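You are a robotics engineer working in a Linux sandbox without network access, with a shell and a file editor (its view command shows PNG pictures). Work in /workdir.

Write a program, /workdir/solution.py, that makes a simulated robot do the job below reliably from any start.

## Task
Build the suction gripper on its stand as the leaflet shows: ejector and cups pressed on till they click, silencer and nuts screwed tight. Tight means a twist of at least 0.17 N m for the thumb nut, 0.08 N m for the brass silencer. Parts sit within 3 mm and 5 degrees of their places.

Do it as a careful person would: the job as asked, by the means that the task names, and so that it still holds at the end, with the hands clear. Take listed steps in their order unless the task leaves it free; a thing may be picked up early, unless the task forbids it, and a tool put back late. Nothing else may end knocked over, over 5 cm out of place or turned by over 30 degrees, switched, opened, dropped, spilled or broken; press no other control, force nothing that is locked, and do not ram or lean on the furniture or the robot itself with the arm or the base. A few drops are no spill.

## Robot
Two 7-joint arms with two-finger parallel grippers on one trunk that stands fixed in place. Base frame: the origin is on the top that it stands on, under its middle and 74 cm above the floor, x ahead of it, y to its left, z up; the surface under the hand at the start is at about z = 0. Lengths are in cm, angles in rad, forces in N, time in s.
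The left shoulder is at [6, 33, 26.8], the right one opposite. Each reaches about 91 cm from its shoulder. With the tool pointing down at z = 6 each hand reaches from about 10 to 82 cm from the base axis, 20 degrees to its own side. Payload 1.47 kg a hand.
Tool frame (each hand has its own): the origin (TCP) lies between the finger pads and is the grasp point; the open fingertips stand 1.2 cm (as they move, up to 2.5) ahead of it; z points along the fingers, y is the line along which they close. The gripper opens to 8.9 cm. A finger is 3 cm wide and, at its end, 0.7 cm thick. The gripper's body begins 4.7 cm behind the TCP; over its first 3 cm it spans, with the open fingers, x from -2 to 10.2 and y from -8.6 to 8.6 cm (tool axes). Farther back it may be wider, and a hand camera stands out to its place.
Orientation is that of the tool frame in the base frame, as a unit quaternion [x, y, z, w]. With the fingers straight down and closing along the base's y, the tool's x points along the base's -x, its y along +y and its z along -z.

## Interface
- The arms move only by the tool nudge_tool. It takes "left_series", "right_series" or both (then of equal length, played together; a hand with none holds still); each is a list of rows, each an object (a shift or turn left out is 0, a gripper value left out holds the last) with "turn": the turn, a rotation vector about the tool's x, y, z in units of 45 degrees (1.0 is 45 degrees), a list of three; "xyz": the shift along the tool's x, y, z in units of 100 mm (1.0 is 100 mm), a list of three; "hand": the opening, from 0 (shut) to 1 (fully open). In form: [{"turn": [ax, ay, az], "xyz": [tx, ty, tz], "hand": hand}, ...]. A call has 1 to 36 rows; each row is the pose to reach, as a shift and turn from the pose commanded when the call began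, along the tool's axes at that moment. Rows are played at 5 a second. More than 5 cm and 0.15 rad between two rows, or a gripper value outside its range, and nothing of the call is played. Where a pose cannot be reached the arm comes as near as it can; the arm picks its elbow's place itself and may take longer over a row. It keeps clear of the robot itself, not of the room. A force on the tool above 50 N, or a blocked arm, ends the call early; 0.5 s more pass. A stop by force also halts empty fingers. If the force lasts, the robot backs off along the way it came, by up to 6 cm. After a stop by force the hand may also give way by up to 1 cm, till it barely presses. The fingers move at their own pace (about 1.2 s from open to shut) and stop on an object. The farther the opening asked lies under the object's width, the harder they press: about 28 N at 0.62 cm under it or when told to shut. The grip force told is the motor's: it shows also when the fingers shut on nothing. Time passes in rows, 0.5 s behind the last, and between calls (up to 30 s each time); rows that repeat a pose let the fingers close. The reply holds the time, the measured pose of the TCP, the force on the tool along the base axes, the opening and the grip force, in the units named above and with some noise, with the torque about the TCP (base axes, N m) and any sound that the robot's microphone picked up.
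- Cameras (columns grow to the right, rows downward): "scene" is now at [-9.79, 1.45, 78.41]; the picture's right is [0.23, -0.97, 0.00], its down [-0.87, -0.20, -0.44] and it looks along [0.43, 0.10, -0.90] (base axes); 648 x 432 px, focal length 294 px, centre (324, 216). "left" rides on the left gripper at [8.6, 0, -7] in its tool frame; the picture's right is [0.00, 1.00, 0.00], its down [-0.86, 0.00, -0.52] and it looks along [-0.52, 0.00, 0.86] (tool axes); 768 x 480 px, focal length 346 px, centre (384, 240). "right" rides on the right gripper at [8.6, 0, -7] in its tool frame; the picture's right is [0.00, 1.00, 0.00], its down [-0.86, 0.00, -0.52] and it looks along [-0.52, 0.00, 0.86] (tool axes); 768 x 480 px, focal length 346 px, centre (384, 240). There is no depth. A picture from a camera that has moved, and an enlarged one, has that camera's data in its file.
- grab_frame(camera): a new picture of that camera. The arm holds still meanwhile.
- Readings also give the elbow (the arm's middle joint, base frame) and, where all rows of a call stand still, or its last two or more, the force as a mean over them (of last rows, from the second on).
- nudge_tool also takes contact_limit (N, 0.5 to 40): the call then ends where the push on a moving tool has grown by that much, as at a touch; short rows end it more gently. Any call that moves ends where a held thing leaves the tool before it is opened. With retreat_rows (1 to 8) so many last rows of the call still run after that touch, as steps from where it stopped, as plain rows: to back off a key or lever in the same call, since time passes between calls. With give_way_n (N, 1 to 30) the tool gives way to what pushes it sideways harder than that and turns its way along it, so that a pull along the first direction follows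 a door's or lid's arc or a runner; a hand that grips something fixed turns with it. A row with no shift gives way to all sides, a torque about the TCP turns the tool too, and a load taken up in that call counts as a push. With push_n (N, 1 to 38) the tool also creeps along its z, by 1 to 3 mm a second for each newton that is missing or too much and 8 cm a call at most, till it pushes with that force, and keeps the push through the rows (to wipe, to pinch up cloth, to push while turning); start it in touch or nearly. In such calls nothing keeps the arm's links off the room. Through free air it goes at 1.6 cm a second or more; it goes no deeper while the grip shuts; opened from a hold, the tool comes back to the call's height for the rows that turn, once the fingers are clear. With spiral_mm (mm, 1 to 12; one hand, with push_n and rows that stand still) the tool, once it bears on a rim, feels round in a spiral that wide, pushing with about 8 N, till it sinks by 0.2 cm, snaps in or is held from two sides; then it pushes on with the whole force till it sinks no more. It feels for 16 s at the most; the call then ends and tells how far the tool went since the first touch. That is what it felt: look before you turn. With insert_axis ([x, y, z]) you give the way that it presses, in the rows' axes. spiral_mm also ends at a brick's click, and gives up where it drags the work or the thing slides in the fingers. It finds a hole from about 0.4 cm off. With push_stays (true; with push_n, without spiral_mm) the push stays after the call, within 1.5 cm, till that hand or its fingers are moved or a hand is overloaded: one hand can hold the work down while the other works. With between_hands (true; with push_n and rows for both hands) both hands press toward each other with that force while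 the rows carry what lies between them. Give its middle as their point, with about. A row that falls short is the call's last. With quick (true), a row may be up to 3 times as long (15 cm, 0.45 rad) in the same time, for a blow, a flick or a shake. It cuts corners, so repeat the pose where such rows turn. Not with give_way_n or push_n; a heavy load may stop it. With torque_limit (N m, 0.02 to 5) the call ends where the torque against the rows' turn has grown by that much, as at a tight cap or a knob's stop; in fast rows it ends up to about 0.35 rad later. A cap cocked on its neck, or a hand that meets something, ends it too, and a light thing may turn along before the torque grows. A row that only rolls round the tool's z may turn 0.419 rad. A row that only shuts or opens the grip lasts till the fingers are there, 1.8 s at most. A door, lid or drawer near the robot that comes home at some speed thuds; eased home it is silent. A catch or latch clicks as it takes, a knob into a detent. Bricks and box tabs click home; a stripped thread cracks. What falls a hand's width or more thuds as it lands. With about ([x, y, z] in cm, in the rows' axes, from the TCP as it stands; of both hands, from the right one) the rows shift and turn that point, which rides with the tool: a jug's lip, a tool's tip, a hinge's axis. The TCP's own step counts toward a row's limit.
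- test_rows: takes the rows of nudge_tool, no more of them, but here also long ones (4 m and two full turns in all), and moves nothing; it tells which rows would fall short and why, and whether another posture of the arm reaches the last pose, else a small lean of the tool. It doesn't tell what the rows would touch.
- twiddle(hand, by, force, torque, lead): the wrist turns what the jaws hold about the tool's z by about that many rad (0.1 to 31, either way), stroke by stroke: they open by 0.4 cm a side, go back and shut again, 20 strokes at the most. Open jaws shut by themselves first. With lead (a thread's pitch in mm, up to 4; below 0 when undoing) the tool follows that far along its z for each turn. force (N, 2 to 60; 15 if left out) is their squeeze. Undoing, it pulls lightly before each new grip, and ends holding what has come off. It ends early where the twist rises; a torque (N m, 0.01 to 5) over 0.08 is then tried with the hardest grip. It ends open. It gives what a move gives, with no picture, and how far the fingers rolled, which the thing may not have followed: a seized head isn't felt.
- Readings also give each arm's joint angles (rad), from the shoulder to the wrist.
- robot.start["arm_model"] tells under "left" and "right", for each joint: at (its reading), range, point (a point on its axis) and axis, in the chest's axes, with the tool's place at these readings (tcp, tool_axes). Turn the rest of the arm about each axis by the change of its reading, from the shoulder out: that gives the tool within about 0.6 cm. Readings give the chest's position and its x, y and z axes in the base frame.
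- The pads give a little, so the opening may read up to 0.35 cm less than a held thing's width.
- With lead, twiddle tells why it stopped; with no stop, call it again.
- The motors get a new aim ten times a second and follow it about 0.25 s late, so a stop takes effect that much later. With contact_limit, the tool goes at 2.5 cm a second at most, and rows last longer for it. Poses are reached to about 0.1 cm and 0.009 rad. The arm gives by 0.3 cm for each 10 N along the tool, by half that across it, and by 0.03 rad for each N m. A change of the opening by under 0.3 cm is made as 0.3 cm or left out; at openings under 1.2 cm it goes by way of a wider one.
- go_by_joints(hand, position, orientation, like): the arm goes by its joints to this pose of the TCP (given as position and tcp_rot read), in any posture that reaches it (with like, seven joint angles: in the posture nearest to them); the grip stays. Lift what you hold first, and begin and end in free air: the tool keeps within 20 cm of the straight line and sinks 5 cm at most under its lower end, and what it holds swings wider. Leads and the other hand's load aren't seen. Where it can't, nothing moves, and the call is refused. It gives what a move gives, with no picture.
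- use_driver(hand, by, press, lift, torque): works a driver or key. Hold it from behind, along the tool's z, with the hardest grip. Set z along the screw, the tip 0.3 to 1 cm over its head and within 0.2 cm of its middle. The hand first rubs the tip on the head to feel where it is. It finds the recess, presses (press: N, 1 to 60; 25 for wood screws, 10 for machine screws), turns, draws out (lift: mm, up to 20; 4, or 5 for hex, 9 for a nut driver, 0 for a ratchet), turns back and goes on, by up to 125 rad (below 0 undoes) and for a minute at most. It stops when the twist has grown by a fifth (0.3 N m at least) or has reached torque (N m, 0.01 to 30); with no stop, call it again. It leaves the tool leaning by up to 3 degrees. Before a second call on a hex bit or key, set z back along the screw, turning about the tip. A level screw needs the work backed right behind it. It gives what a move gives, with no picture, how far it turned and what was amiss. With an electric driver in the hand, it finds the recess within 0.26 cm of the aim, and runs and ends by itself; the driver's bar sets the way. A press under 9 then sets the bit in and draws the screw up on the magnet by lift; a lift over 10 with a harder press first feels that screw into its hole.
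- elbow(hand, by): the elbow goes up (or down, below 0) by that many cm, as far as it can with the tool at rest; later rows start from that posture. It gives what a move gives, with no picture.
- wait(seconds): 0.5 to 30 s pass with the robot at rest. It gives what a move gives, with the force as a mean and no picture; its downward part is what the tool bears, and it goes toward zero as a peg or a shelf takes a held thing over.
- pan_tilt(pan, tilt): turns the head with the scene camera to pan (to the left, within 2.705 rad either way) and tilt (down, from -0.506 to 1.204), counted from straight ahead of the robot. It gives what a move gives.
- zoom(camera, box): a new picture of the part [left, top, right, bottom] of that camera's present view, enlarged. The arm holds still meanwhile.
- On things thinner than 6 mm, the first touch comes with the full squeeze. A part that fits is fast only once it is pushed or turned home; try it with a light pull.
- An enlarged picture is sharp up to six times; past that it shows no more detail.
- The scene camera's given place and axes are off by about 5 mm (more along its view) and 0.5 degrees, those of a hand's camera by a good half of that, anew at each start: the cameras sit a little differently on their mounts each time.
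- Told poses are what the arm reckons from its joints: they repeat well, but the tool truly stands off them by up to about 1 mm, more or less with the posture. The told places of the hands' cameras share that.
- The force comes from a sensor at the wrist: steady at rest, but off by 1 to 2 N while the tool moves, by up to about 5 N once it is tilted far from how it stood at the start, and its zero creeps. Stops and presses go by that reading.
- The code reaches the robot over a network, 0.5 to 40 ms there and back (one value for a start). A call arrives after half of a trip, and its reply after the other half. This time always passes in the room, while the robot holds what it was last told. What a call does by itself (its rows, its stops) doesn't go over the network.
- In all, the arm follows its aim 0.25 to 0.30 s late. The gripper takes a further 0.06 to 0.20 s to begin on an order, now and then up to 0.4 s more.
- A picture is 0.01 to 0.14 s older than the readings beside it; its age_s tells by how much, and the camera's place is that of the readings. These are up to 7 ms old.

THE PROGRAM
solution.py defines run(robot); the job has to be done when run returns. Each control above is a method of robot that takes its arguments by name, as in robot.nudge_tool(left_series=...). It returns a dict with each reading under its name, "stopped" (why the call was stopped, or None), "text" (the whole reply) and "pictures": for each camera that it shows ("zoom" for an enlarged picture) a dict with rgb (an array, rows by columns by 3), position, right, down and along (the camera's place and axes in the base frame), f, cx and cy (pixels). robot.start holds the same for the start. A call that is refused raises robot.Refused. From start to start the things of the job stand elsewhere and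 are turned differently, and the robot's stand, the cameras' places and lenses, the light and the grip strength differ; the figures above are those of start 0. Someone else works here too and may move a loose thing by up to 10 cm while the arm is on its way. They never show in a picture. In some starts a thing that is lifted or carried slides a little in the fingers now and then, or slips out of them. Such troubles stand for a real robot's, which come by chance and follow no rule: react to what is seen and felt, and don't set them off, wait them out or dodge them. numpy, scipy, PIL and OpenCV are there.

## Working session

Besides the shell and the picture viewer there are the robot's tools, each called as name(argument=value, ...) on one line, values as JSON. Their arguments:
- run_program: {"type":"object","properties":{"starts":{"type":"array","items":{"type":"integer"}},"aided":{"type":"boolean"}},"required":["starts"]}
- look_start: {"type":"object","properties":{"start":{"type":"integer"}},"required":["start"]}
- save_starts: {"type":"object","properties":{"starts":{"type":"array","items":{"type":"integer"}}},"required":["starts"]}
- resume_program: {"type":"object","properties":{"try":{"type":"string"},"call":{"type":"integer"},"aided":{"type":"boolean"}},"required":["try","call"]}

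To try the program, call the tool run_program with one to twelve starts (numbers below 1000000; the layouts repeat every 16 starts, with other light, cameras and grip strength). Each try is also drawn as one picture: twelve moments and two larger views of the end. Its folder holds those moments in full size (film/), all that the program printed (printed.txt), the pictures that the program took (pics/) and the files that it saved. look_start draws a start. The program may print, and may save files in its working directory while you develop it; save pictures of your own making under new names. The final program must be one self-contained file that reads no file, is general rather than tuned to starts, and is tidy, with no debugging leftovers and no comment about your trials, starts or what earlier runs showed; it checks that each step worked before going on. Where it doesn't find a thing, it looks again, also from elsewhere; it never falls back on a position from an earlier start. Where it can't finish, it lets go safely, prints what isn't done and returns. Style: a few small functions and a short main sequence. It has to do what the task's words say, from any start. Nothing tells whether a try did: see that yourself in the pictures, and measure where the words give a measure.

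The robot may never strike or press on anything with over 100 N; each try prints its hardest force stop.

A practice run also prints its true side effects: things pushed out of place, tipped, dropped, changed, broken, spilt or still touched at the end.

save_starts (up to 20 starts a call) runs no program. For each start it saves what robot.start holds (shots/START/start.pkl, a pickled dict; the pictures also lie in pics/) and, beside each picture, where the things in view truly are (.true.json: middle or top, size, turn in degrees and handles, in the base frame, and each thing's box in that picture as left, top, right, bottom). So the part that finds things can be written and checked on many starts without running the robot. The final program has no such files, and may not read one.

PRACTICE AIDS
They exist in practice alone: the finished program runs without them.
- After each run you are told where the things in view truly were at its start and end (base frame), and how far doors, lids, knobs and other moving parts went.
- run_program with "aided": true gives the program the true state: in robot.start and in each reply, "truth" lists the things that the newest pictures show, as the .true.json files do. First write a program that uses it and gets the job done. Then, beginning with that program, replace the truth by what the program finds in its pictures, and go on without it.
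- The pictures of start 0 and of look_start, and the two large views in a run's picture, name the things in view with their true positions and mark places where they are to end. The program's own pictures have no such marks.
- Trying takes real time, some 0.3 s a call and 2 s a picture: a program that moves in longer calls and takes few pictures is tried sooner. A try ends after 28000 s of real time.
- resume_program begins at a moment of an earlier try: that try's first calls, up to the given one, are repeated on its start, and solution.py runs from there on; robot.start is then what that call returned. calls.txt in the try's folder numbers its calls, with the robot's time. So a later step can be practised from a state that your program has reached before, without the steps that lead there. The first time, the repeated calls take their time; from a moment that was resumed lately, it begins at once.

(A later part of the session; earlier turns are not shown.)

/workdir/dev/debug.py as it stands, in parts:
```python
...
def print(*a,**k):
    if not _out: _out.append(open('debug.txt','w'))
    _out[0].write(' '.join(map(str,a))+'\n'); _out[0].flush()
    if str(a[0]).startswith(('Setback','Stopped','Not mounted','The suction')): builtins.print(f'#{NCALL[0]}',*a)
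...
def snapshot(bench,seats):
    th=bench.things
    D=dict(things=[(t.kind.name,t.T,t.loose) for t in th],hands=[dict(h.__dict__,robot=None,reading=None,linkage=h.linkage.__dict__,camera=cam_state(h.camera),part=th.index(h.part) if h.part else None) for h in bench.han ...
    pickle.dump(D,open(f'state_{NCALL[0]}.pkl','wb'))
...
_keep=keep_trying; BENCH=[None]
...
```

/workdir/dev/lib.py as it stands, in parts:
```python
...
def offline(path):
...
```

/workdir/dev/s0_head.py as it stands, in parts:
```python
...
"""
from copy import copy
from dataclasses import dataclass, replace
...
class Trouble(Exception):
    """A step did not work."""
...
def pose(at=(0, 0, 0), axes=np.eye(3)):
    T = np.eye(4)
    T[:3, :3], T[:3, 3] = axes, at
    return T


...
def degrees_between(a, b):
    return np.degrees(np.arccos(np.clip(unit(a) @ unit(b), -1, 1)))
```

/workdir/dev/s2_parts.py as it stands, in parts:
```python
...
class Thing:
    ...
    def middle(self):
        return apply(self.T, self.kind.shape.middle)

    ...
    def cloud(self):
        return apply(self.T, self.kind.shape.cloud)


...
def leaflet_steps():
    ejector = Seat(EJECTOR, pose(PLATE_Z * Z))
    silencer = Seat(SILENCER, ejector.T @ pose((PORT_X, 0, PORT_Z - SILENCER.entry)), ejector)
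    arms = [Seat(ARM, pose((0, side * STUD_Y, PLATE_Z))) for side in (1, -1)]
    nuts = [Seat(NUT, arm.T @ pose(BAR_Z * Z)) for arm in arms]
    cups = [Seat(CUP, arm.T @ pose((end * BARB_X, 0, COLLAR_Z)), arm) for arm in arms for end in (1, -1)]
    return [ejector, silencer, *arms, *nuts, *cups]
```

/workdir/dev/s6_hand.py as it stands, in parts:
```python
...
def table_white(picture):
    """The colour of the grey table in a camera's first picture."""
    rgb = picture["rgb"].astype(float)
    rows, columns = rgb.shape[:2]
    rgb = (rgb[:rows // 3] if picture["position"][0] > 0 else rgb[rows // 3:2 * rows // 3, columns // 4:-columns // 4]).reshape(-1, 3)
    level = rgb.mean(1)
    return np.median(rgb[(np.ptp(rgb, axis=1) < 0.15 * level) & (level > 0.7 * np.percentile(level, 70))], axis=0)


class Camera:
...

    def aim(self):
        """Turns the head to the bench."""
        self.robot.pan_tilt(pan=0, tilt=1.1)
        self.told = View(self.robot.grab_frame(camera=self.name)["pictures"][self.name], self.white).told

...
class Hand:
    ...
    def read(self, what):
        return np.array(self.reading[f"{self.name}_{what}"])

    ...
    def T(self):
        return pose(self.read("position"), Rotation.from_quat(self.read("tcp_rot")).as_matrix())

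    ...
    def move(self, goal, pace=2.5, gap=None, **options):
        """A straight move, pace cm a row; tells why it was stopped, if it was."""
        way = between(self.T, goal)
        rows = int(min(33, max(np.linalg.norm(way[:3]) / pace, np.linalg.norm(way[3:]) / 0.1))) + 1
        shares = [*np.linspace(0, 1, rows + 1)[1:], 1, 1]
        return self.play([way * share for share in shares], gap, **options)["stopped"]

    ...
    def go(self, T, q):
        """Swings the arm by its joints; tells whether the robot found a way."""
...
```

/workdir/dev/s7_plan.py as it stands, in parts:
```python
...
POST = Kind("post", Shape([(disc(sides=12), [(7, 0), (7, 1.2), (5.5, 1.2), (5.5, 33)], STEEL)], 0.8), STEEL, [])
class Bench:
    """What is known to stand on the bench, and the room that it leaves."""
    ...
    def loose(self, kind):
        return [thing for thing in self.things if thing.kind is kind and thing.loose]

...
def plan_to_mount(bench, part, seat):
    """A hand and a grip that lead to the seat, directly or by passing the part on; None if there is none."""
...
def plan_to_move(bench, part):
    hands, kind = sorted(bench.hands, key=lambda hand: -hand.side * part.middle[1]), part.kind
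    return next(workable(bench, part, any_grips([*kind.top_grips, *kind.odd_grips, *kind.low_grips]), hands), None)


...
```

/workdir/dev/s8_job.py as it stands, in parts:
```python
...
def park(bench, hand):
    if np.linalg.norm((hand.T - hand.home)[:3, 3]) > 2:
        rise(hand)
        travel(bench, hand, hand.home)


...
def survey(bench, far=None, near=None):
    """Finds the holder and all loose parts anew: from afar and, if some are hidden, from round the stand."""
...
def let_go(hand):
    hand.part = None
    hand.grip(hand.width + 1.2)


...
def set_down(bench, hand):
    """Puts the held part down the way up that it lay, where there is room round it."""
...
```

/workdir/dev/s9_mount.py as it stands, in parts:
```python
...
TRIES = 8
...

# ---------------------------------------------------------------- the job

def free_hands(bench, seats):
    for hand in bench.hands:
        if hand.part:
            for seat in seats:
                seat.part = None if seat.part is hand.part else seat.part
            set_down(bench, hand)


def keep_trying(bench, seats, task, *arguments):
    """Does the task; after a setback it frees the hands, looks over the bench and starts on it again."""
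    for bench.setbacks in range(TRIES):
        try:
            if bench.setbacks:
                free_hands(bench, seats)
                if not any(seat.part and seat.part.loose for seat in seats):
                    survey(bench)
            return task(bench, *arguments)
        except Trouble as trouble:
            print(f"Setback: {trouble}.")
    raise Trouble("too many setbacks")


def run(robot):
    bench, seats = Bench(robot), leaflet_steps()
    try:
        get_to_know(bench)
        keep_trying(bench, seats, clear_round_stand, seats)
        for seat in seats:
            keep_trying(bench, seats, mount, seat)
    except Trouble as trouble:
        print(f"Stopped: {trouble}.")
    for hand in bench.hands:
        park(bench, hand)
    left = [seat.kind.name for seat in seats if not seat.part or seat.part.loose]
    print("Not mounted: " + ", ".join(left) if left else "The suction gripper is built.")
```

```bash
cd /workdir/dev; cat s8_job.py debug.py lib.py x2.py x3.py t4.py mont.py
```

```text
# ---------------------------------------------------------------- moving and looking about

def travel(bench, hand, goal, work=None):
    """Swings the arm to a pose in free air, in a posture from which it can go on to the pose of work."""
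    for via in ((), (hand.home,), (pose((28, 16 * hand.side, 36)) @ DOWN,)):
        stops = [(T, hand.linkage.postures(T)[0]) for T in via]
        for q in bench.postures(hand, goal if work is None else work)[:5]:
            legs = [(hand.T, hand.q), *stops, (goal, hand.linkage.solve(goal, q))]
            if legs[-1][1] is not None and all(bench.way_clear(hand, a[1], b[1]) for a, b in zip(legs, legs[1:])):
                if all(hand.go(*leg) for leg in legs[1:]):
                    return
    raise Trouble(f"the {hand.name} arm has no free way")


def rise(hand):
    """Draws the hand back along its fingers and lifts it to the height for travel."""
    if aloft(hand.T, hand.boxes)[2, 3] > hand.T[2, 3] + 0.5:
        if hand.T[2, 2] > -0.995:
            hand.move(backed(hand.T), pace=1.5)
        hand.move(aloft(hand.T, hand.boxes), pace=1.5)


def park(bench, hand):
    if np.linalg.norm((hand.T - hand.home)[:3, 3]) > 2:
        rise(hand)
        travel(bench, hand, hand.home)


def come_to(bench, hand, T, work, gap=None):
    """Brings the hand down to T from above, with the other hand out of the way."""
    park(bench, bench.other(hand))
    rise(hand)
    travel(bench, hand, aloft(T, hand.boxes), work)
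    if hand.move(T, gap=gap, contact_limit=8) or np.linalg.norm((hand.T - T)[:3, 3]) > 0.5:
        raise Trouble(f"the {hand.name} hand did not get down")


def ball(middle, radius):
    return middle + radius * np.r_[np.eye(3), -np.eye(3)]


def with_screens(view, things):
    for thing in things:
        view.expect(thing.kind.shape, thing.T)
    return view


def overview(bench):
    """Pictures of the whole bench, with the arms out of the way."""
    for hand in bench.hands:
        park(bench, hand)
    views = [bench.head.shoot([(x, y + side, 0) for x in (3, 60) for side in (-22, 22)]) for y in (-24, 0, 24)]
    return views + [hand.look([(x, hand.side * y, 0) for x in (5, 58) for y in (0, 46)]) for hand in bench.hands]


def views_of_stand(bench, hand, margin=0):
    """Pictures of the stand from all round."""
    views = []
    for yaw, back, height in ((90, 1, 21), (180, -1, 25), (-90, 1, 21), (0, 4, 31)):
        T = pose(bench.stand.T[:3, 3] + (height + margin / 2) * Z) @ turn(Z, yaw) @ DOWN @ pose(back * X)
        if bench.room(T, gripper_boxes(OPEN)) > 2 and bench.postures(hand, T):
            come_to(bench, hand, T, T, OPEN)
            views.append(hand.look(np.r_[bench.stand.cloud, ball(bench.stand.T[:3, 3], 7 + margin)[[0, 1, 3, 4]]]))
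    return views


def calibrate(camera, views, stand, spread, enough):
    """Fits the stand's pose (six numbers) and the camera's seat (six more) to the pictures, till enough edges are met."""
    spread, vague, fits = np.array(spread), [0, 1] if camera.name in HANDS else [9, 10], []
    for shift in sorted(product(range(-3, 4), repeat=2), key=np.linalg.norm):
        start = np.zeros(12)
        start[vague] = shift * spread[vague]

        def place(x):
            return [inv(view.told @ step((start + x)[6:])) @ stand.T @ step(start + x) for view in views]

        x, share, _ = adjust(STAND.shape, views, place, spread, (1.5, 1, 0.6, 0.4, 0.25, 0.15, 0.1, 0.1))
        fits.append((share, start + x))
        if share > enough:
            break
    share, x = max(fits, key=lambda fit: fit[0])
    if share < enough / 2:
        raise Trouble(f"the {camera.name} camera does not see the stand")
    stand.T, camera.mount[:] = stand.T @ step(x), step(x[6:])


def find_large(bench, kind, view):
    for score, thing in find(kind, [with_screens(view, bench.things)], [], 25 if kind is LEAFLET else 6):
        if score > kind.sure and thing.middle[0] < 80 and abs(thing.middle[1]) < 50:
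            bench.things.append(thing)
            return thing
    raise Trouble(f"the {kind.name} is not to be seen")


def find_parts(bench, views, tries, highest):
    """Adds the parts that are still missing, as far as the pictures show them; tells whether all are known."""
    for view in views:
        with_screens(view, bench.things)
    for kind in PARTS:
        missing = kind.count - sum(thing.kind is kind for thing in bench.things)
        found = find(kind, views, bench.ground, tries + missing, lambda spot: spot[2] < highest) if missing else []
        found = [(score - 2 * sum(np.linalg.norm(part.middle - place) < 2 for place in bench.doubts), part) for score, part in found]
        for score, part in sorted(found, key=lambda pair: -pair[0]):
            others = [other.cloud for other in bench.things if other.kind in PARTS]
            if missing and score > kind.sure and all(np.linalg.norm(cloud - part.middle, axis=1).min() > 1 for cloud in others):
                missing -= 1
                bench.things.append(part)
                for view in views:
                    view.expect(kind.shape, part.T)
    return sum(thing.kind in PARTS for thing in bench.things) == sum(kind.count for kind in PARTS)


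def survey(bench, far=None, near=None):
    """Finds the holder and all loose parts anew: from afar and, if some are hidden, from round the stand."""
    far = far or overview(bench)
    bench.things = [thing for thing in bench.things if not thing.loose]
    holder = find_large(bench, HOLDER, bench.head.shoot(ball(30 * X, 60)))
    holder.T = refine(HOLDER.shape, holder.T, far[:3], (1, 1, 0.01, 0.002, 0.002, 0.1), (1.2, 0.7, 0.4, 0.3))[0]
    if not find_parts(bench, far, 3, 5):
        near = near or views_of_stand(bench, bench.hands[int(bench.stand.middle[1] > 10)], 6)
        find_parts(bench, near, 12, 9) or find_parts(bench, far, 20, 9)


def get_to_know(bench):
    """Finds everything on the bench, and how the three cameras really sit."""
    for hand in sorted(bench.hands, key=lambda hand: -hand.side * hand.T[1, 3]):
        hand.go(hand.home, hand.home_q)
    bench.head.aim()
    view = bench.head.shoot(ball(30 * X, 60))
    bench.leaflet, bench.stand = find_large(bench, LEAFLET, view), find_large(bench, STAND, view)
    far, near = overview(bench), []
    for hand in bench.hands:
        views = views_of_stand(bench, hand)
        calibrate(hand.camera, views, bench.stand, [1, 1, 0.003, 3e-4, 3e-4, 0.05] + [0.3] * 3 + [0.006] * 3, 0.45)
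        near += views
    bench.stand.T = max((refine(STAND.shape, bench.stand.T @ key, near, (0.1, 0.1, 0.003, 3e-4, 3e-4, 0.01), (0.2, 0.15, 0.15))
                         for key in (FLAT, turn(Z, 180))), key=lambda fit: fit[2])[0]
    calibrate(bench.head, far[:3], bench.stand, [1e-4] * 6 + [0.1, 0.1, 0.3, 0.01, 0.01, 0.003], 0.2)
    bench.leaflet.T = rate(LEAFLET, bench.leaflet.T, view.bare, [])[1]
    survey(bench, far, near)


# ---------------------------------------------------------------- picking up

SIDEWAYS = [np.r_[x, y, 0, 0, 0, 0] for x, y in product((0.2, -0.2), repeat=2)]
SLIDES = [np.r_[x, 0, z, 0, pitch, 0] for x, z, pitch in product((0, 0.6, -0.6), (0, 0.6), (0, 0.25, -0.25))][1:]
CLOSE = (0.5, 0.35, 0.2, 0.12, 0.08, 0.08)


def all_but(bench, thing):
    return [other for other in bench.things if other is not thing]


def look_at(bench, hand, part):
    """Finds the part anew from close by; tells whether it lies as it was thought to."""
    kind, middle = part.kind, part.middle
    view = with_screens(hand.look(ball(middle, kind.shape.radius + 2)), all_but(bench, part))
    found = find(kind, [view], bench.ground, 4, lambda spot: np.linalg.norm(spot - middle) < kind.shape.radius + 1.5)
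    score, T = max([rate(kind, part.T, view, bench.ground), *[(s, thing.T) for s, thing in found]], key=lambda pair: pair[0])
    if score < kind.sure:
        bench.doubts.append(middle)
        raise Lost(f"the {kind.name} is gone")
    T = min((T @ turn(Z, a) for a in kind.turns), key=lambda T: np.abs(T - part.T)[:3, :3].sum())
    change, part.T = between(part.T, T), T
    return np.linalg.norm(change[:3]) < 0.8 and np.linalg.norm(change[3:]) < 0.25


def close_on(hand, part, grip):
    """Moves in from the pose for looking, and shuts the fingers on the part."""
    T = part.T @ grip.tool
    hand.move(backed(T, 5), gap=grip.width + grip.spare)
    if hand.move(T, contact_limit=5) and np.linalg.norm((hand.T - T)[:3, 3]) > 0.25:
        hand.move(backed(T))
        raise Trouble(f"the fingers met something on the way to the {part.kind.name}")
    hand.grip(0)
    if not max(0.3, grip.width - part.kind.give - 0.6) < hand.gap < grip.width + 0.4:
        hand.grip(grip.width + grip.spare)
        hand.move(backed(T))
        raise Trouble(f"the fingers missed the {part.kind.name}")
    hand.part, hand.hold, hand.width = part, inv(hand.T) @ part.T, grip.width


def check_hold(hand, view):
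    """Measures how the part sits between the fingers."""
    part = hand.part
    T, _, score = refine(part.kind.shape, view.tool @ hand.hold @ hand.squash, [view], (0.3, 0.2, 0.15, 0.03, 0.1, 0.03), CLOSE,
                         view.tool[:3, :3], SLIDES)
    if score < 0.5:
        raise Trouble(f"the {part.kind.name} sits askew in the fingers")
    hand.hold = inv(view.tool) @ T @ inv(hand.squash)
    part.T = hand.T @ hand.hold


def let_go(hand):
    hand.part = None
    hand.grip(hand.width + 1.2)


def pick_up(bench, hand, part, grip):
    """Picks the part up, unless a close look shows that the grip has to be chosen anew."""
    come_to(bench, hand, backed(part.T @ grip.tool), part.T @ grip.tool, grip.width + 3)
    if look_at(bench, hand, part):
        hand.lay = part.T
        close_on(hand, part, grip)
        rise(hand)
    return hand.part is not None


def pass_on(bench, giver, giving, taking, T):
    """Hands the part to the other hand in mid-air."""
    taker, part = bench.other(giver), giver.part
    travel(bench, giver, T @ giving.tool)
    check_hold(giver, giver.look(ball(part.middle, part.kind.shape.radius + 1)))
    if not apart(replace(giving, tool=inv(giver.hold)), taking, 0.1):
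        raise Trouble(f"the {part.kind.name} has slid too far to be passed on")
    giver.move(T @ inv(giver.hold))
    travel(bench, taker, backed(T @ taking.tool, BACK + 3), T @ taking.tool)
    taker.move(backed(part.T @ taking.tool), gap=taking.width + taking.spare)
    view = taker.look(ball(part.middle, part.kind.shape.radius + 1))
    view.expect(finger_shape(giver.gap, 0.25), giver.T)
    seen = refine(part.kind.shape, part.T @ giver.squash, [view], (0.3, 0.3, 0.04, 0.02, 0.02, 0.02), CLOSE, view.camera[:3, :3])[0]
    part.T = seen @ inv(giver.squash)
    close_on(taker, part, taking)
    taker.lay = FLAT
    let_go(giver)
    giver.move(backed(giver.T, BACK + 3), pace=1.5)
    return taker


def set_down(bench, hand):
    """Puts the held part down the way up that it lay, where there is room round it."""
    for place in free_places(bench, hand, hand.lay):
        tool = place @ inv(hand.hold)
        if bench.room(pose(0.3 * Z) @ tool, hand.boxes, hand.part) > 1.5 and bench.postures(hand, tool):
            come_to(bench, hand, pose(3 * Z) @ tool, tool)
            hand.move(pose(-0.3 * Z) @ tool, pace=0.2, contact_limit=3)
            let_go(hand)
            rise(hand)
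            return
    raise Trouble("there is no free place on the bench")


def move_aside(bench, part):
    """Carries the part to a free place or, if it is hemmed in, its nearest neighbour that can be taken."""
    near = sorted((thing for thing in bench.things if thing.loose and thing.kind in PARTS),
                  key=lambda thing: np.linalg.norm(thing.cloud - part.middle, axis=1).min() * (thing is not part))
    for thing in near[:3]:
        plan = plan_to_move(bench, thing)
        if plan:
            return pick_up(bench, plan[0], thing, plan[1]) and set_down(bench, plan[0])
    raise Trouble(f"there is no room to pick up the {part.kind.name}")


def fetch(bench, seat):
    """Gets a part for the seat into a hand, held from above; gives that hand."""
    for _ in range(6):
        parts = sorted(bench.loose(seat.kind), key=lambda part: np.linalg.norm(part.middle - bench.stand.middle))
        if not parts:
            raise Lost(f"no {seat.kind.name} is to be seen")
        plan = plan_to_mount(bench, parts[0], seat)
        if not plan:
            move_aside(bench, parts[0])
        elif pick_up(bench, plan[0], parts[0], plan[1]):
            return pass_on(bench, *plan) if plan[2:] else plan[0]
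    raise Trouble(f"the {seat.kind.name} could not be picked up")


def clear_round_stand(bench, seats):
    """Moves away the parts that could not be reached any more once others are mounted."""
    for part in [thing for thing in bench.things if thing.kind in PARTS]:
        if np.linalg.norm(part.middle - bench.stand.middle) < 17:
            k, seat = next((k, seat) for k, seat in enumerate(seats) if seat.kind is part.kind)
            later = copy(bench)
            later.things = bench.things + [Thing(s.kind, bench.stand.T @ s.T, False) for s in seats[:k]]
            if not plan_to_mount(later, part, seat):
                move_aside(bench, part)


# ---- development only
import pickle, time, functools, builtins
np.set_printoptions(precision=2, suppress=True, linewidth=200)
LOG=[]; NCALL=[0]; _out=[]
def print(*a,**k):
    if not _out: _out.append(open('debug.txt','w'))
    _out[0].write(' '.join(map(str,a))+'\n'); _out[0].flush()
    if str(a[0]).startswith(('Setback','Stopped','Not mounted','The suction')): builtins.print(f'#{NCALL[0]}',*a)
class Spy:
    def __init__(s,r): s.r=r; s.start=r.start; s.Refused=r.Refused
    def __getattr__(s,k):
        def f(**a):
            NCALL[0]+=1
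            try: r=getattr(s.r,k)(**a)
            except s.Refused as e:
                NCALL[0]-=1; print('   REFUSED',k,a.get('hand'),np.array(a.get('position',0)),np.array(a.get('like',0)),e); raise
            n=a.get('hand') or ('left' if 'left_series' in a else 'right')
            if k=='zoom': LOG.append(dict(r['pictures']['zoom'],hand=a['camera'],call=NCALL[0]))
            elif k not in('pan_tilt','grab_frame'):
                opt={q:v for q,v in a.items() if q not in('insert_axis','left_series','right_series','position','orientation','like','hand')}
                extra=[l for l in r['text'].split('\n') if not l.startswith(('left_','right_','time_s','chest','head pan','stopped')) and 'joints allow' not in l and l.strip()]
                print(f"   #{NCALL[0]} {r['time_s']:.0f}s {k[:5]} {n[0]} {opt or ''} p{r[n+'_position']} F{r[n+'_force']} gap {r[n+'_finger_gap']}/{r[n+'_finger_force']}",(r['stopped'] or '').split('; the commanded')[0].replace('the force on the tool changed by as much as was asked','TOUCH'),' | '.join(extra)[:420])
            return r
        return f
def trace(name,fmt):
    g=globals(); f=g[name]
    @functools.wraps(f)
    def w(*a,**k):
        t=time.process_time()
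        try: r=f(*a,**k)
        except Trouble as e: print(f'{name} TROUBLE {e}'); raise
        print(f'{name}:',fmt(r,*a,**k),f'({time.process_time()-t:.1f}s)'); return r
    g[name]=w
def ptxt(T): return f"{T[:3,3]} yaw {np.degrees(np.arctan2(T[1,0],T[0,0])):.1f} tilt {degrees_between(T[:3,2],Z):.1f}"
def btxt(A,B): b=between(A,B); return f"{b[:3]} {np.degrees(b[3:]).round(1)}"
_adjust=adjust; LAST=[None]
def adjust(*a):
    LAST[0]=_adjust(*a); return LAST[0]
trace('find',lambda r,kind,*a:f"{kind.name} "+'; '.join(f"{s:.1f} {t.middle.round(1)} t{degrees_between(t.T[:3,2],Z):.0f}" for s,t in r[:kind.count+1]))
trace('calibrate',lambda r,c,v,st,*a:f"{c.name} n{len(v)} mount {btxt(FLAT,c.mount)} stand {ptxt(st.T)} share {LAST[0][1]:.2f}")
_refine=refine; FIT=[None]
def refine(shape,T,views,spread,reaches,axes=np.eye(3),nudges=()):
    r=_refine(shape,T,views,spread,reaches,axes,nudges)
    if len(nudges) or reaches is CLOSE:
        F=pose(apply(T,shape.middle),axes); FIT[0]=f"{btxt(FLAT,inv(F)@r[0]@inv(T)@F)} share {r[1]:.2f} score {r[2]:.1f} pic {len(LOG)-1}"
        FITS.append(dict(kind=[k.name for k in (*PARTS,STAND) if k.shape is shape][0],T=T,pic=len(LOG)-1,spread=spread,axes=axes,nudges=nudges,res=r,camera=views[0].camera,mount=views[0].mount,tool=getattr(views[0],'tool',None),
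            screens=[(([k.name for k in (*PARTS,STAND,HOLDER,LEAFLET,POST) if k.shape is s] or [s.__dict__])[0],W) for s,W in views[0].screens]))
    return r
FITS=[]
trace('check_hold',lambda r,h,v:f"{h.part.kind.name} {FIT[0]}")
trace('seat_as_seen',lambda r,*a:FIT[0])
trace('look_on_seat',lambda r,*a:FIT[0])
trace('lower',lambda r,h,g:f'{r} off {(h.part.T-g)[:3,3]}')
trace('look_at',lambda r,b,h,p:f"{r} {ptxt(p.T)} pic {len(LOG)-1}")

def snapshot(bench,seats):
    th=bench.things
    D=dict(things=[(t.kind.name,t.T,t.loose) for t in th],hands=[dict(h.__dict__,robot=None,reading=None,linkage=h.linkage.__dict__,camera=cam_state(h.camera),part=th.index(h.part) if h.part else None) for h in bench.hands],head=cam_state(bench.head),seats=[th.index(s.part) if s.part else None for s in seats],call=NCALL[0])
    pickle.dump(D,open(f'state_{NCALL[0]}.pkl','wb'))
def cam_state(c): return dict(c.__dict__,robot=None,first=dict(f=c.first.f,centre=c.first.centre))
def restore(robot,D):
    def obj(cls,d,**k): o=cls.__new__(cls); o.__dict__.update(d); o.__dict__.update(k); return o
    cam=lambda d: obj(Camera,d,robot=robot,first=obj(View,d['first']))
    K={k.name:k for k in (*PARTS,STAND,HOLDER,LEAFLET,POST)}
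    th=[Thing(K[n],T,l) for n,T,l in D['things']]
    H=[obj(Hand,d,robot=robot,reading=robot.start,linkage=obj(Linkage,d['linkage']),camera=cam(d['camera']),part=None if d['part'] is None else th[d['part']]) for d in D['hands']]
    for h in H: h.home_q=h.linkage.postures(h.home)[0]; h.keep_out=h.linkage.keep_out(h.home_q); h.heard=''
    b=obj(Bench,dict(hands=H,head=cam(D['head']),things=th,leaflet=th[3],stand=th[4],setbacks=0,doubts=[])); NCALL[0]=D['call']
    seats=leaflet_steps()
    for s,i in zip(seats,D.get('seats',[])): s.part=None if i is None else th[i]
    return b,seats

_keep=keep_trying; BENCH=[None]
def keep_trying(bench,seats,task,*a):
    BENCH[0]=bench; print('=====',task.__name__,getattr(getattr(a[0],'kind',None),'name','')); snapshot(bench,seats); return _keep(bench,seats,task,*a)
def dump():
    b=BENCH[0]; pickle.dump(LOG,open('log.pkl','wb'))
    pickle.dump(dict(fits=FITS,white=b and {c.name:c.white for c in (b.head,*[h.camera for h in b.hands])}),open('fits.pkl','wb'))
_run=run
def run(robot):
    try: _run(Spy(robot))
    finally: dump()
import glob,json,pickle,time,sys,os
for _f in sorted(glob.glob('/workdir/dev/s[0-9]_*.py')): exec(compile(open(_f).read(),_f,'exec'))
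from mont import mont
np.set_printoptions(precision=2,suppress=True,linewidth=170)
NAMES={'cup arm':ARM,'thumb nut':NUT,'suction cup':CUP,'vacuum ejector':EJECTOR,'brass silencer':SILENCER,'cup holder':HOLDER,'leaflet':LEAFLET}
def truth(s):
    out={}
    for f in glob.glob(f'/workdir/shots/{s%16}/pics/000_*.true.json'):
        for t in json.load(open(f))['things']:
            out[(t['name'],round(t['centre'][0]),round(t['centre'][1]))]=t
    return list(out.values())
def draw(view,things,im=None,col=(255,255,0)):
    if im is None: im=np.ascontiguousarray(np.clip(view.rgb*160,0,255).astype(np.uint8))
    for t in things:
        for u,v in view.edges(t.kind.shape,inv(view.camera)@t.T)[1]: im[int(round(v)),int(round(u))]=col
    return im
def survey(s):
    D=pickle.load(open(f'/workdir/runs/009_start{s}/log.pkl','rb'))
    V=[View(p,D['white'][p['hand']]) for p in D['log']]
    for v,p in zip(V,D['log']):
        if p['hand']!='scene':
            lens=pose((8.6,0,-7),np.c_[Y,np.cross(LENS_AXIS,Y),LENS_AXIS]); v.expect(finger_shape(OPEN,.3),v.told@inv(lens))
    return V,D
STARTS=[1,2,3,5,6,7,8,9,10,11,13,14]
class Fake:
    class Refused(Exception): pass
    def __init__(s): s.start={}
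def offline(path):
    g={}; src=open('/workdir/dev/debug.py').read(); a=src.index('def restore'); b=src.index('return b,seats')+15
    NCALL=[0]; g=dict(globals(),NCALL=NCALL); exec(src[a:b],g)
    r=Fake(); b,seats=g['restore'](r,pickle.load(open(path,'rb')))
    for h in b.hands:
        q=h.linkage.postures(h.home)[0]
        r.start.update({h.name+'_position':h.home[:3,3],h.name+'_tcp_rot':Rotation.from_matrix(h.home[:3,:3]).as_quat(),h.name+'_joint angles':q,h.name+'_finger_gap':8.88})
    return b,seats

def run(robot):
    bench,seats=restore(robot,pickle.load(open('/workdir/runs/014_start0/state_100.pkl','rb')))
    rng=np.random.default_rng(1); out=[]
    for hand in bench.hands[::-1]:
        s=-hand.side
        M=pose((30,0,25))@turn(Z,s*40)@DOWN
        hand.go(M,hand.linkage.postures(M)[0])
        n=0
        while n<450:
            lean=rng.choice([0,0,15,30,45]); a=rng.uniform(0,360)
            T=pose((rng.uniform(2,32),s*rng.uniform(-8,46),rng.uniform(3,24)))@turn(turn(Z,a)[:3,0],lean)@turn(Z,rng.uniform(0,360))@DOWN
            qs=hand.linkage.postures(T)
            if not qs or hand.linkage.strain(qs[0])>3 or np.linalg.norm(T[:2,3]-(6,33*s))<10: continue
            n+=1
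            w=between(hand.T,T)
            r=robot.test_rows(**{hand.name+'_series':[{"xyz": list(w[:3] / 10), "turn": list(w[3:] / (np.pi / 4))}]})
            out.append((hand.name,T,qs[0],r['text'],bench.other(hand).q))
        hand.go(hand.home,hand.linkage.postures(hand.home)[0]); bench.other(hand).reading=hand.reading
    pickle.dump(out,open('reach.pkl','wb'))

def run(robot):
    robot=Spy(robot)
    try:
        bench=Bench(robot); BENCH[0]=bench; get_to_know(bench); snapshot(bench,leaflet_steps())
    finally: dump()
from lib import *
import lib
_adj=lib.adjust; SH=[]
def adj(*a):
    r=_adj(*a); SH.append(round(r[1],2)); return r
lib.adjust=adj
if len(sys.argv)>1: LEAFLET.shape.colours[:]=STEEL; LEAFLET.sure=.3
sets=[(s,f'/workdir/runs/017_start{s}') for s in (5,6)]+[(s,f'/workdir/runs/012_start{s}') for s in ()]
for s,d in sets:
    L=pickle.load(open(d+'/log.pkl','rb')); bench,seats=offline(d+'/state_36.pkl')
    C={c.name:c for c in (bench.head,*[h.camera for h in bench.hands])}
    for c in C.values(): c.mount[:]=np.eye(4)
    V=[View(p,C[p['hand']].white,C[p['hand']].mount) for p in L[:14]]
    for v,p in zip(V,L):
        if p['hand']!='scene': h=bench.hands[p['hand']=='right']; v.expect(finger_shape(8.88),v.told@inv(h.lens))
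    bench.things=bench.things[:3]; t=time.time()
    f=find(LEAFLET,[with_screens(View(L[0],C['scene'].white),bench.things)],[],25); tl=time.time()-t
    bench.leaflet,bench.stand=find_large(bench,LEAFLET,V[0]),find_large(bench,STAND,V[0]); s0=bench.stand.middle
    SH.clear()
    for h,vs in zip(bench.hands,(V[6:10],V[10:14])):
        calibrate(h.camera, vs, bench.stand, [1, 1, 0.003, 3e-4, 3e-4, 0.05] + [0.3] * 3 + [0.006] * 3, 0.45)
    calibrate(bench.head, V[1:4], bench.stand, [1e-4] * 6 + [0.1, 0.1, 0.3, 0.01, 0.01, 0.003], 0.2); print(SH,bench.stand.middle,between(FLAT,bench.head.mount))
    sc,T=rate(LEAFLET, bench.leaflet.T, V[0].bare, [])
    print(s,'leaflet',[(round(a,1),b.middle[:2]) for a,b in f[:2]],'%.1fs'%tl,'->',round(sc,1),apply(T,LEAFLET.shape.middle)[:2],[t['centre'][:2] for t in truth(s) if t['name']=='leaflet'],flush=True)
for s in ():
    V,D=survey(s)
    print(s,[(round(a,1),b.middle[:2]) for a,b in find(LEAFLET,[V[0]],[],25)[:2]],[t['centre'][:2] for t in truth(s) if t['name']=='leaflet'])
import sys,pickle,numpy as np,cv2
def mont(ims,out,cols=3,w=640):
    ims=[cv2.resize(np.ascontiguousarray(i),(w,int(w*i.shape[0]/i.shape[1])),interpolation=cv2.INTER_AREA) for i in ims]
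    h=max(i.shape[0] for i in ims); rows=(len(ims)+cols-1)//cols
    W=np.zeros((rows*h,cols*w,3),np.uint8)
    for k,i in enumerate(ims):
        W[k//cols*h:k//cols*h+i.shape[0],k%cols*w:k%cols*w+w]=i
        cv2.putText(W,str(k),(k%cols*w+4,k//cols*h+16),0,.5,(255,255,0),1)
    cv2.imwrite(out,W[...,::-1])
if __name__=='__main__':
    L=pickle.load(open(sys.argv[1],'rb'))
    idx=eval(sys.argv[2]) if len(sys.argv)>2 else range(len(L))
    mont([L[i]['rgb'] for i in idx],'pics/m.png',int(sys.argv[3]) if len(sys.argv)>3 else 3,int(sys.argv[4]) if len(sys.argv)>4 else 640)
```

```bash
cd /workdir; ls shots | head -50; ls runs | tail -20; cat > dev/t5.py <<'E'
from lib import *
def tw2(picture):
    rgb = picture["rgb"].astype(float)
    rows, columns = rgb.shape[:2]
    rgb = (rgb[:rows // 3] if picture["position"][0] > 0 else rgb[rows // 3:2 * rows // 3, columns // 4:-columns // 4]).reshape(-1, 3)
    level = rgb.mean(1)
    return np.median(rgb[level > 0.7 * np.percentile(level, 70)], axis=0)
import warnings; warnings.simplefilter('ignore')
for d in sorted(glob.glob('/workdir/shots/*'),key=lambda d:int(d.split('/')[-1])):
    S=pickle.load(open(d+'/start.pkl','rb'))
    print(d.split('/')[-1],*[f"{n[0]} {table_white(p)} {tw2(p)-table_white(p)}" for n,p in S['pictures'].items()])
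E
cd dev; OMP_NUM_THREADS=1 python3 t5.py
```

```text
0
1
10
11
12
13
14
15
2
3
4
5
6
7
8
9
013_start0
014_start0
015_start0
016_start0
017_start1
017_start2
017_start3
017_start4
017_start5
017_start6
017_start7
017_start8
018_start11
018_start12
018_start13
018_start14
018_start15
018_start4
018_start8
018_start9
0 s [163. 165. 166.] [0. 0. 0.] r [154. 157. 156.] [-1.  0.  0.] l [140. 144. 147.] [0. 0. 0.]
1 s [172. 170. 165.] [0. 0. 0.] r [161. 161. 155.] [ 0. -1.  0.] l [157. 158. 151.] [-1. -1.  0.]
2 s [160. 164. 165.] [-1.  0.  1.] r [148. 157. 162.] [0. 0. 0.] l [199. 215. 225.] [-68. -69. -69.]
3 s [165. 164. 152.] [0. 0. 0.] r [152. 152. 143.] [ 0. -1.  0.] l [133. 134. 127.] [-1.  0.  0.]
4 s [144. 145. 137.] [ 0.  0. -1.] r [169. 162. 152.] [-2. -2. -2.] l [185. 184. 171.] [-1. -1.  1.]
5 s [148. 151. 146.] [0. 0. 0.] r [158. 157. 154.] [0. 0. 0.] l [140. 140. 136.] [0. 0. 1.]
6 s [157. 158. 151.] [0. 0. 0.] r [184. 185. 179.] [ 0. -1.  0.] l [154. 155. 147.] [-1.  0.  1.]
7 s [166. 168. 165.] [-1.  0.  0.] r [193. 191. 185.] [-1. -1.  0.] l [138. 140. 135.] [-1.  0.  1.]
8 s [167. 175. 172.] [ 0. -1.  0.] r [185. 208. 213.] [-39. -33. -26.] l [139. 145. 143.] [ 0. -1.  0.]
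9 s [164. 171. 173.] [0. 0. 0.] r [135. 139. 148.] [-2. -1.  0.] l [127. 135. 136.] [0. 0. 0.]
10 s [170. 172. 171.] [-1.  0.  0.] r [177. 175. 170.] [-1. -1.  1.] l [136. 142. 139.] [ 0. -1.  0.]
11 s [143. 146. 139.] [ 0. -1.  0.] r [159. 166. 161.] [-1. -1.  0.] l [129. 135. 129.] [ 0. -1.  0.]
12 s [150. 151. 146.] [-1. -1.  0.] r [190. 184. 176.] [0. 0. 0.] l [nan nan nan] [nan nan nan]
13 s [139. 143. 141.] [0. 0. 0.] r [178. 182. 178.] [-1. -1.  0.] l [134. 135. 128.] [0. 0. 0.]
14 s [141. 145. 144.] [0. 0. 0.] r [150. 156. 157.] [0. 0. 0.] l [133. 136. 137.] [ 0. -1.  0.]
15 s [150. 158. 157.] [0. 0. 0.] r [165. 168. 167.] [-1. -1.  0.] l [178. 183. 183.] [ 0. -1.  1.]
```

```bash
cd /workdir/dev; python3 - <<'E'
import re
def sub(f,a,b):
    s=open(f).read(); assert s.count(a)==1,(f,a,s.count(a)); open(f,'w').write(s.replace(a,b))
sub('s6_hand.py','rgb[(np.ptp(rgb, axis=1) < 0.15 * level) & (level > 0.7 * np.percentile(level, 70))]','rgb[level > 0.7 * np.percentile(level, 70)]')
sub('s6_hand.py','''    def aim(self):
        """Turns the head to the bench."""
        self.robot.pan_tilt(pan=0, tilt=1.1)''','''    def aim(self, pan):
        """Turns the head to the bench."""
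        self.robot.pan_tilt(pan=pan, tilt=1.1)''')
sub('s8_job.py','''    for hand in sorted(bench.hands, key=lambda hand: -hand.side * hand.T[1, 3]):
        hand.go(hand.home, hand.home_q)
    bench.head.aim()
''','''    bench.things = [thing for thing in bench.things if thing.kind is POST]
    for hand in sorted(bench.hands, key=lambda hand: -hand.side * hand.T[1, 3]):
        hand.go(hand.home, hand.home_q)
    bench.head.aim(0.04 * bench.setbacks * (-1) ** bench.setbacks)
''')
s=open('s9_mount.py').read()
a=s.index('# ---------------------------------------------------------------- the job')
open('s9_mount.py','w').write(s[:a]+'''# ---------------------------------------------------------------- the job

def free_hands(bench, seats):
    for hand in bench.hands:
        if hand.part:
            for seat in seats:
                seat.part = None if seat.part is hand.part else seat.part
            set_down(bench, hand)


def keep_trying(bench, seats, task, *arguments):
    """Does the task; after a setback it frees the hands, looks over the bench and starts on it again."""
    for bench.setbacks in range(TRIES):
        try:
            free_hands(bench, seats)
            if bench.setbacks and task is not get_to_know and not any(seat.part and seat.part.loose for seat in seats):
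                survey(bench)
            return task(bench, *arguments)
        except Trouble as trouble:
            print(f"Setback: {trouble}.")
    raise Trouble("too many setbacks")


def withdraw(bench):
    """Lowers whatever is still held till it touches, lets go and takes the hands away."""
    for hand in bench.hands:
        with suppress(Trouble):
            if hand.part:
                hand.move(pose(-hand.part.cloud[:, 2].min() * Z) @ hand.T, pace=1, contact_limit=3)
                let_go(hand)
        with suppress(Trouble):
            if bench.stand:
                park(bench, hand)


def run(robot):
    bench, seats = Bench(robot), leaflet_steps()
    try:
        keep_trying(bench, seats, get_to_know)
        keep_trying(bench, seats, clear_round_stand, seats)
        for seat in seats:
            keep_trying(bench, seats, mount, seat)
    except Trouble as trouble:
        print(f"Stopped: {trouble}.")
        with suppress(Trouble):
            free_hands(bench, seats)
    withdraw(bench)
    left = [seat.kind.name for seat in seats if not seat.part or seat.part.loose]
    print("Not mounted: " + ", ".join(left) if left else "The suction gripper is built.")
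''')
sub('s0_head.py','from copy import copy','from contextlib import suppress\nfrom copy import copy')
sub('debug.py','''BENCH[0]=bench; print('=====',task.__name__,getattr(getattr(a[0],'kind',None),'name','')); snapshot(bench,seats); return _keep(bench,seats,task,*a)''','''BENCH[0]=bench; print('=====',task.__name__,getattr(getattr(a and a[0],'kind',None),'name',''),f'cpu {time.process_time():.0f}s'); snapshot(bench,seats); return _keep(bench,seats,task,*a)''')
E
cat > t6.py <<'E'
from lib import *
P={0:'012_start0',10:'012_start10',**{s:f'017_start{s}' for s in (1,2,3,5,6,7)},**{s:f'018_start{s}' for s in (4,8,9,11,13,14,15)}}
for s in eval(sys.argv[1]):
    bench,seats=offline(f'/workdir/runs/{P[s]}/state_36.pkl')
    out=[]; t0=time.time()
    print('==',s,'stand',bench.stand.middle[:2],'leaflet',bench.leaflet.middle[:2],flush=True)
    for seat in seats:
        parts = sorted(bench.loose(seat.kind), key=lambda part: np.linalg.norm(part.middle - bench.stand.middle))
        if not parts: out.append('MISSING '+seat.kind.name); continue
        p=parts[0]; t=time.time(); plan=plan_to_mount(bench,p,seat)
        if plan: out.append(f"{seat.kind.name[-3:]}:{plan[0].name[0]}{'P' if plan[2:] else ''}{plan[1].spare if plan[1].spare<1.6 else ''}/{degrees_between((p.T@plan[1].tool)[:3,2],-Z):.0f}({time.time()-t:.0f}s)")
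        else:
            pm=plan_to_move(bench,p)
            out.append(f"{seat.kind.name[-3:]}:NOPLAN at {p.middle.round(1)} t{degrees_between(p.T[:3,2],Z):.0f} move={pm and pm[0].name}({time.time()-t:.0f}s)")
        p.T,p.loose,seat.part=bench.stand.T@seat.T,False,p
    print('  ',' '.join(out),flush=True)
E
(OMP_NUM_THREADS=1 timeout 550 python3 t6.py "[0,1,2,3,4,5,6,7]" > /tmp/a.txt 2>&1 &) ; OMP_NUM_THREADS=1 timeout 550 python3 t6.py "[8,9,10,11,13,14,15]" > /tmp/b.txt 2>&1; sleep 20; cat /tmp/a.txt /tmp/b.txt
```

```text
== 0 stand [25.07 15.05] leaflet [56.86 22.56]
   tor:lP/0(1s) cer:lP1.0/0(5s) arm:l/1(0s) arm:r/0(1s) nut:l/0(1s) nut:l/0(0s) cup:l/0(0s) cup:NOPLAN at [10.5 15.3  1.1] t0 move=left(22s) cup:r/0(0s) cup:r/0(0s)
== 1 stand [34.94 -4.99] leaflet [68.54 -0.89]
   tor:rP/0(1s) cer:rP0.8/0(10s) arm:r0.8/1(0s) arm:l/0(0s) nut:l/0(0s) nut:l/0(0s) cup:rP/0(2s) cup:r/0(0s) cup:l/0(0s) cup:r/0(0s)
== 2 stand [29.94 10.03] leaflet [72.98  6.88]
   tor:rP/1(1s) cer:lP1.0/15(4s) arm:l/0(0s) arm:l/0(0s) nut:NOPLAN at [17.2 22.3  0.7] t0 move=right(46s) nut:r/0(3s) cup:l/0(0s) cup:l/0(0s) cup:l/0(0s) cup:NOPLAN at [ 11.8 -16.3   1.9] t0 move=right(23s)
== 3 stand [35.02 14.9 ] leaflet [66.67 23.09]
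   tor:rP/1(0s) cer:NOPLAN at [42.3  4.1  0.8] t90 move=left(27s) arm:r/1(1s) arm:NOPLAN at [14.1 21.8  2.6] t1 move=right(38s) nut:l/1(0s) nut:l/0(0s) cup:l/1(0s) cup:r/0(0s) cup:r/0(0s) cup:r/0(0s)
== 4 stand [34.87 15.04] leaflet [66.11  6.62]
   tor:rP/3(1s) cer:rP1.0/0(3s) arm:l/0(0s) arm:l/0(0s) nut:l/0(0s) nut:l/1(0s) cup:r/0(4s) cup:l/0(0s) cup:l/0(0s) cup:l/0(0s)
== 5 stand [33.94  4.94] leaflet [64.19 15.59]
   tor:rP/0(0s) cer:lP1.0/0(4s) arm:l/0(0s) arm:r/0(1s) nut:l/0(0s) nut:r1.0/0(9s) cup:r1.0/0(1s) cup:r/1(0s) cup:r/0(0s) cup:l/0(4s)
== 6 stand [34.99  4.94] leaflet [66.69 -2.3 ]
   tor:rP/1(1s) cer:rP/0(3s) arm:l/0(0s) arm:l/1(0s) nut:l/0(0s) nut:l/0(0s) cup:l/0(0s) cup:r/0(0s) cup:l/0(0s) cup:r/0(0s)
== 7 stand [35.04 -0.03] leaflet [65.79  8.68]
== 8 stand [30.    4.98] leaflet [62.04 12.68]
   tor:rP/15(2s) cer:lP1.0/0(6s) arm:NOPLAN at [18.  21.4  2.6] t0 move=right(13s) arm:l/1(0s) nut:r1.0/0(1s) nut:l/0(0s) cup:l/1(0s) cup:r/0(0s) cup:r/1(0s) cup:r/0(0s)
== 9 stand [35.06 10.02] leaflet [66.99  7.  ]
   tor:lP1.0/15(5s) cer:lP/0(3s) arm:l/1(0s) arm:l/1(0s) nut:l/0(0s) nut:l/0(0s) cup:l/0(0s) cup:r/0(2s) cup:r/0(0s) cup:r/0(0s)
== 10 stand [29.93 -0.08] leaflet [61.99 -0.05]
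   tor:rP/1(1s) cer:rP/0(3s) arm:l1.0/0(0s) arm:l/1(0s) nut:l/0(0s) nut:l/0(0s) cup:NOPLAN at [25.5 -3.9  2.1] t0 move=right(49s) cup:NOPLAN at [34.5  5.8  2.1] t0 move=left(53s) cup:l/0(0s) cup:l/0(3s)
== 11 stand [30.02 -4.98] leaflet [55.63  7.02]
   tor:rP/2(1s) cer:rP1.0/1(4s) arm:NOPLAN at [ 22.9 -10.3   2.6] t1 move=right(23s) arm:l/0(0s) nut:r/0(4s) nut:l/0(0s) cup:r/0(0s) cup:l/0(0s) cup:r/0(0s) cup:lP/1(6s)
== 13 stand [29.96 10.01] leaflet [62.75 19.4 ]
   tor:rP/1(1s) cer:lP1.0/0(5s) arm:NOPLAN at [ 7.3 16.1  2.6] t1 move=None(42s) arm:l/1(0s) nut:l/0(0s) nut:l/0(0s) cup:l/0(0s) cup:rP/0(2s) cup:r/0(0s) cup:NOPLAN at [ 12.5 -18.7   1.1] t0 move=right(43s)
== 14 stand [34.88 -4.94] leaflet [66.77 -0.98]
   tor:rP/14(2s) cer:lP/0(2s) arm:l/0(0s) arm:l/0(0s) nut:r/0(0s) nut:l/0(0s) cup:r/0(0s) cup:l/0(0s) cup:r/0(0s) cup:r/0(0s)
== 15 stand [34.96  0.06] leaflet [67.17 -2.27]
   tor:rP0.8/16(2s) cer:rP/0(3s) arm:l/1(0s) arm:l/0(0s) nut:l/0(0s) nut:l/0(0s) cup:r1.0/0(1s) cup:r/0(0s) cup:r/0(0s) cup:r/0(0s)
```

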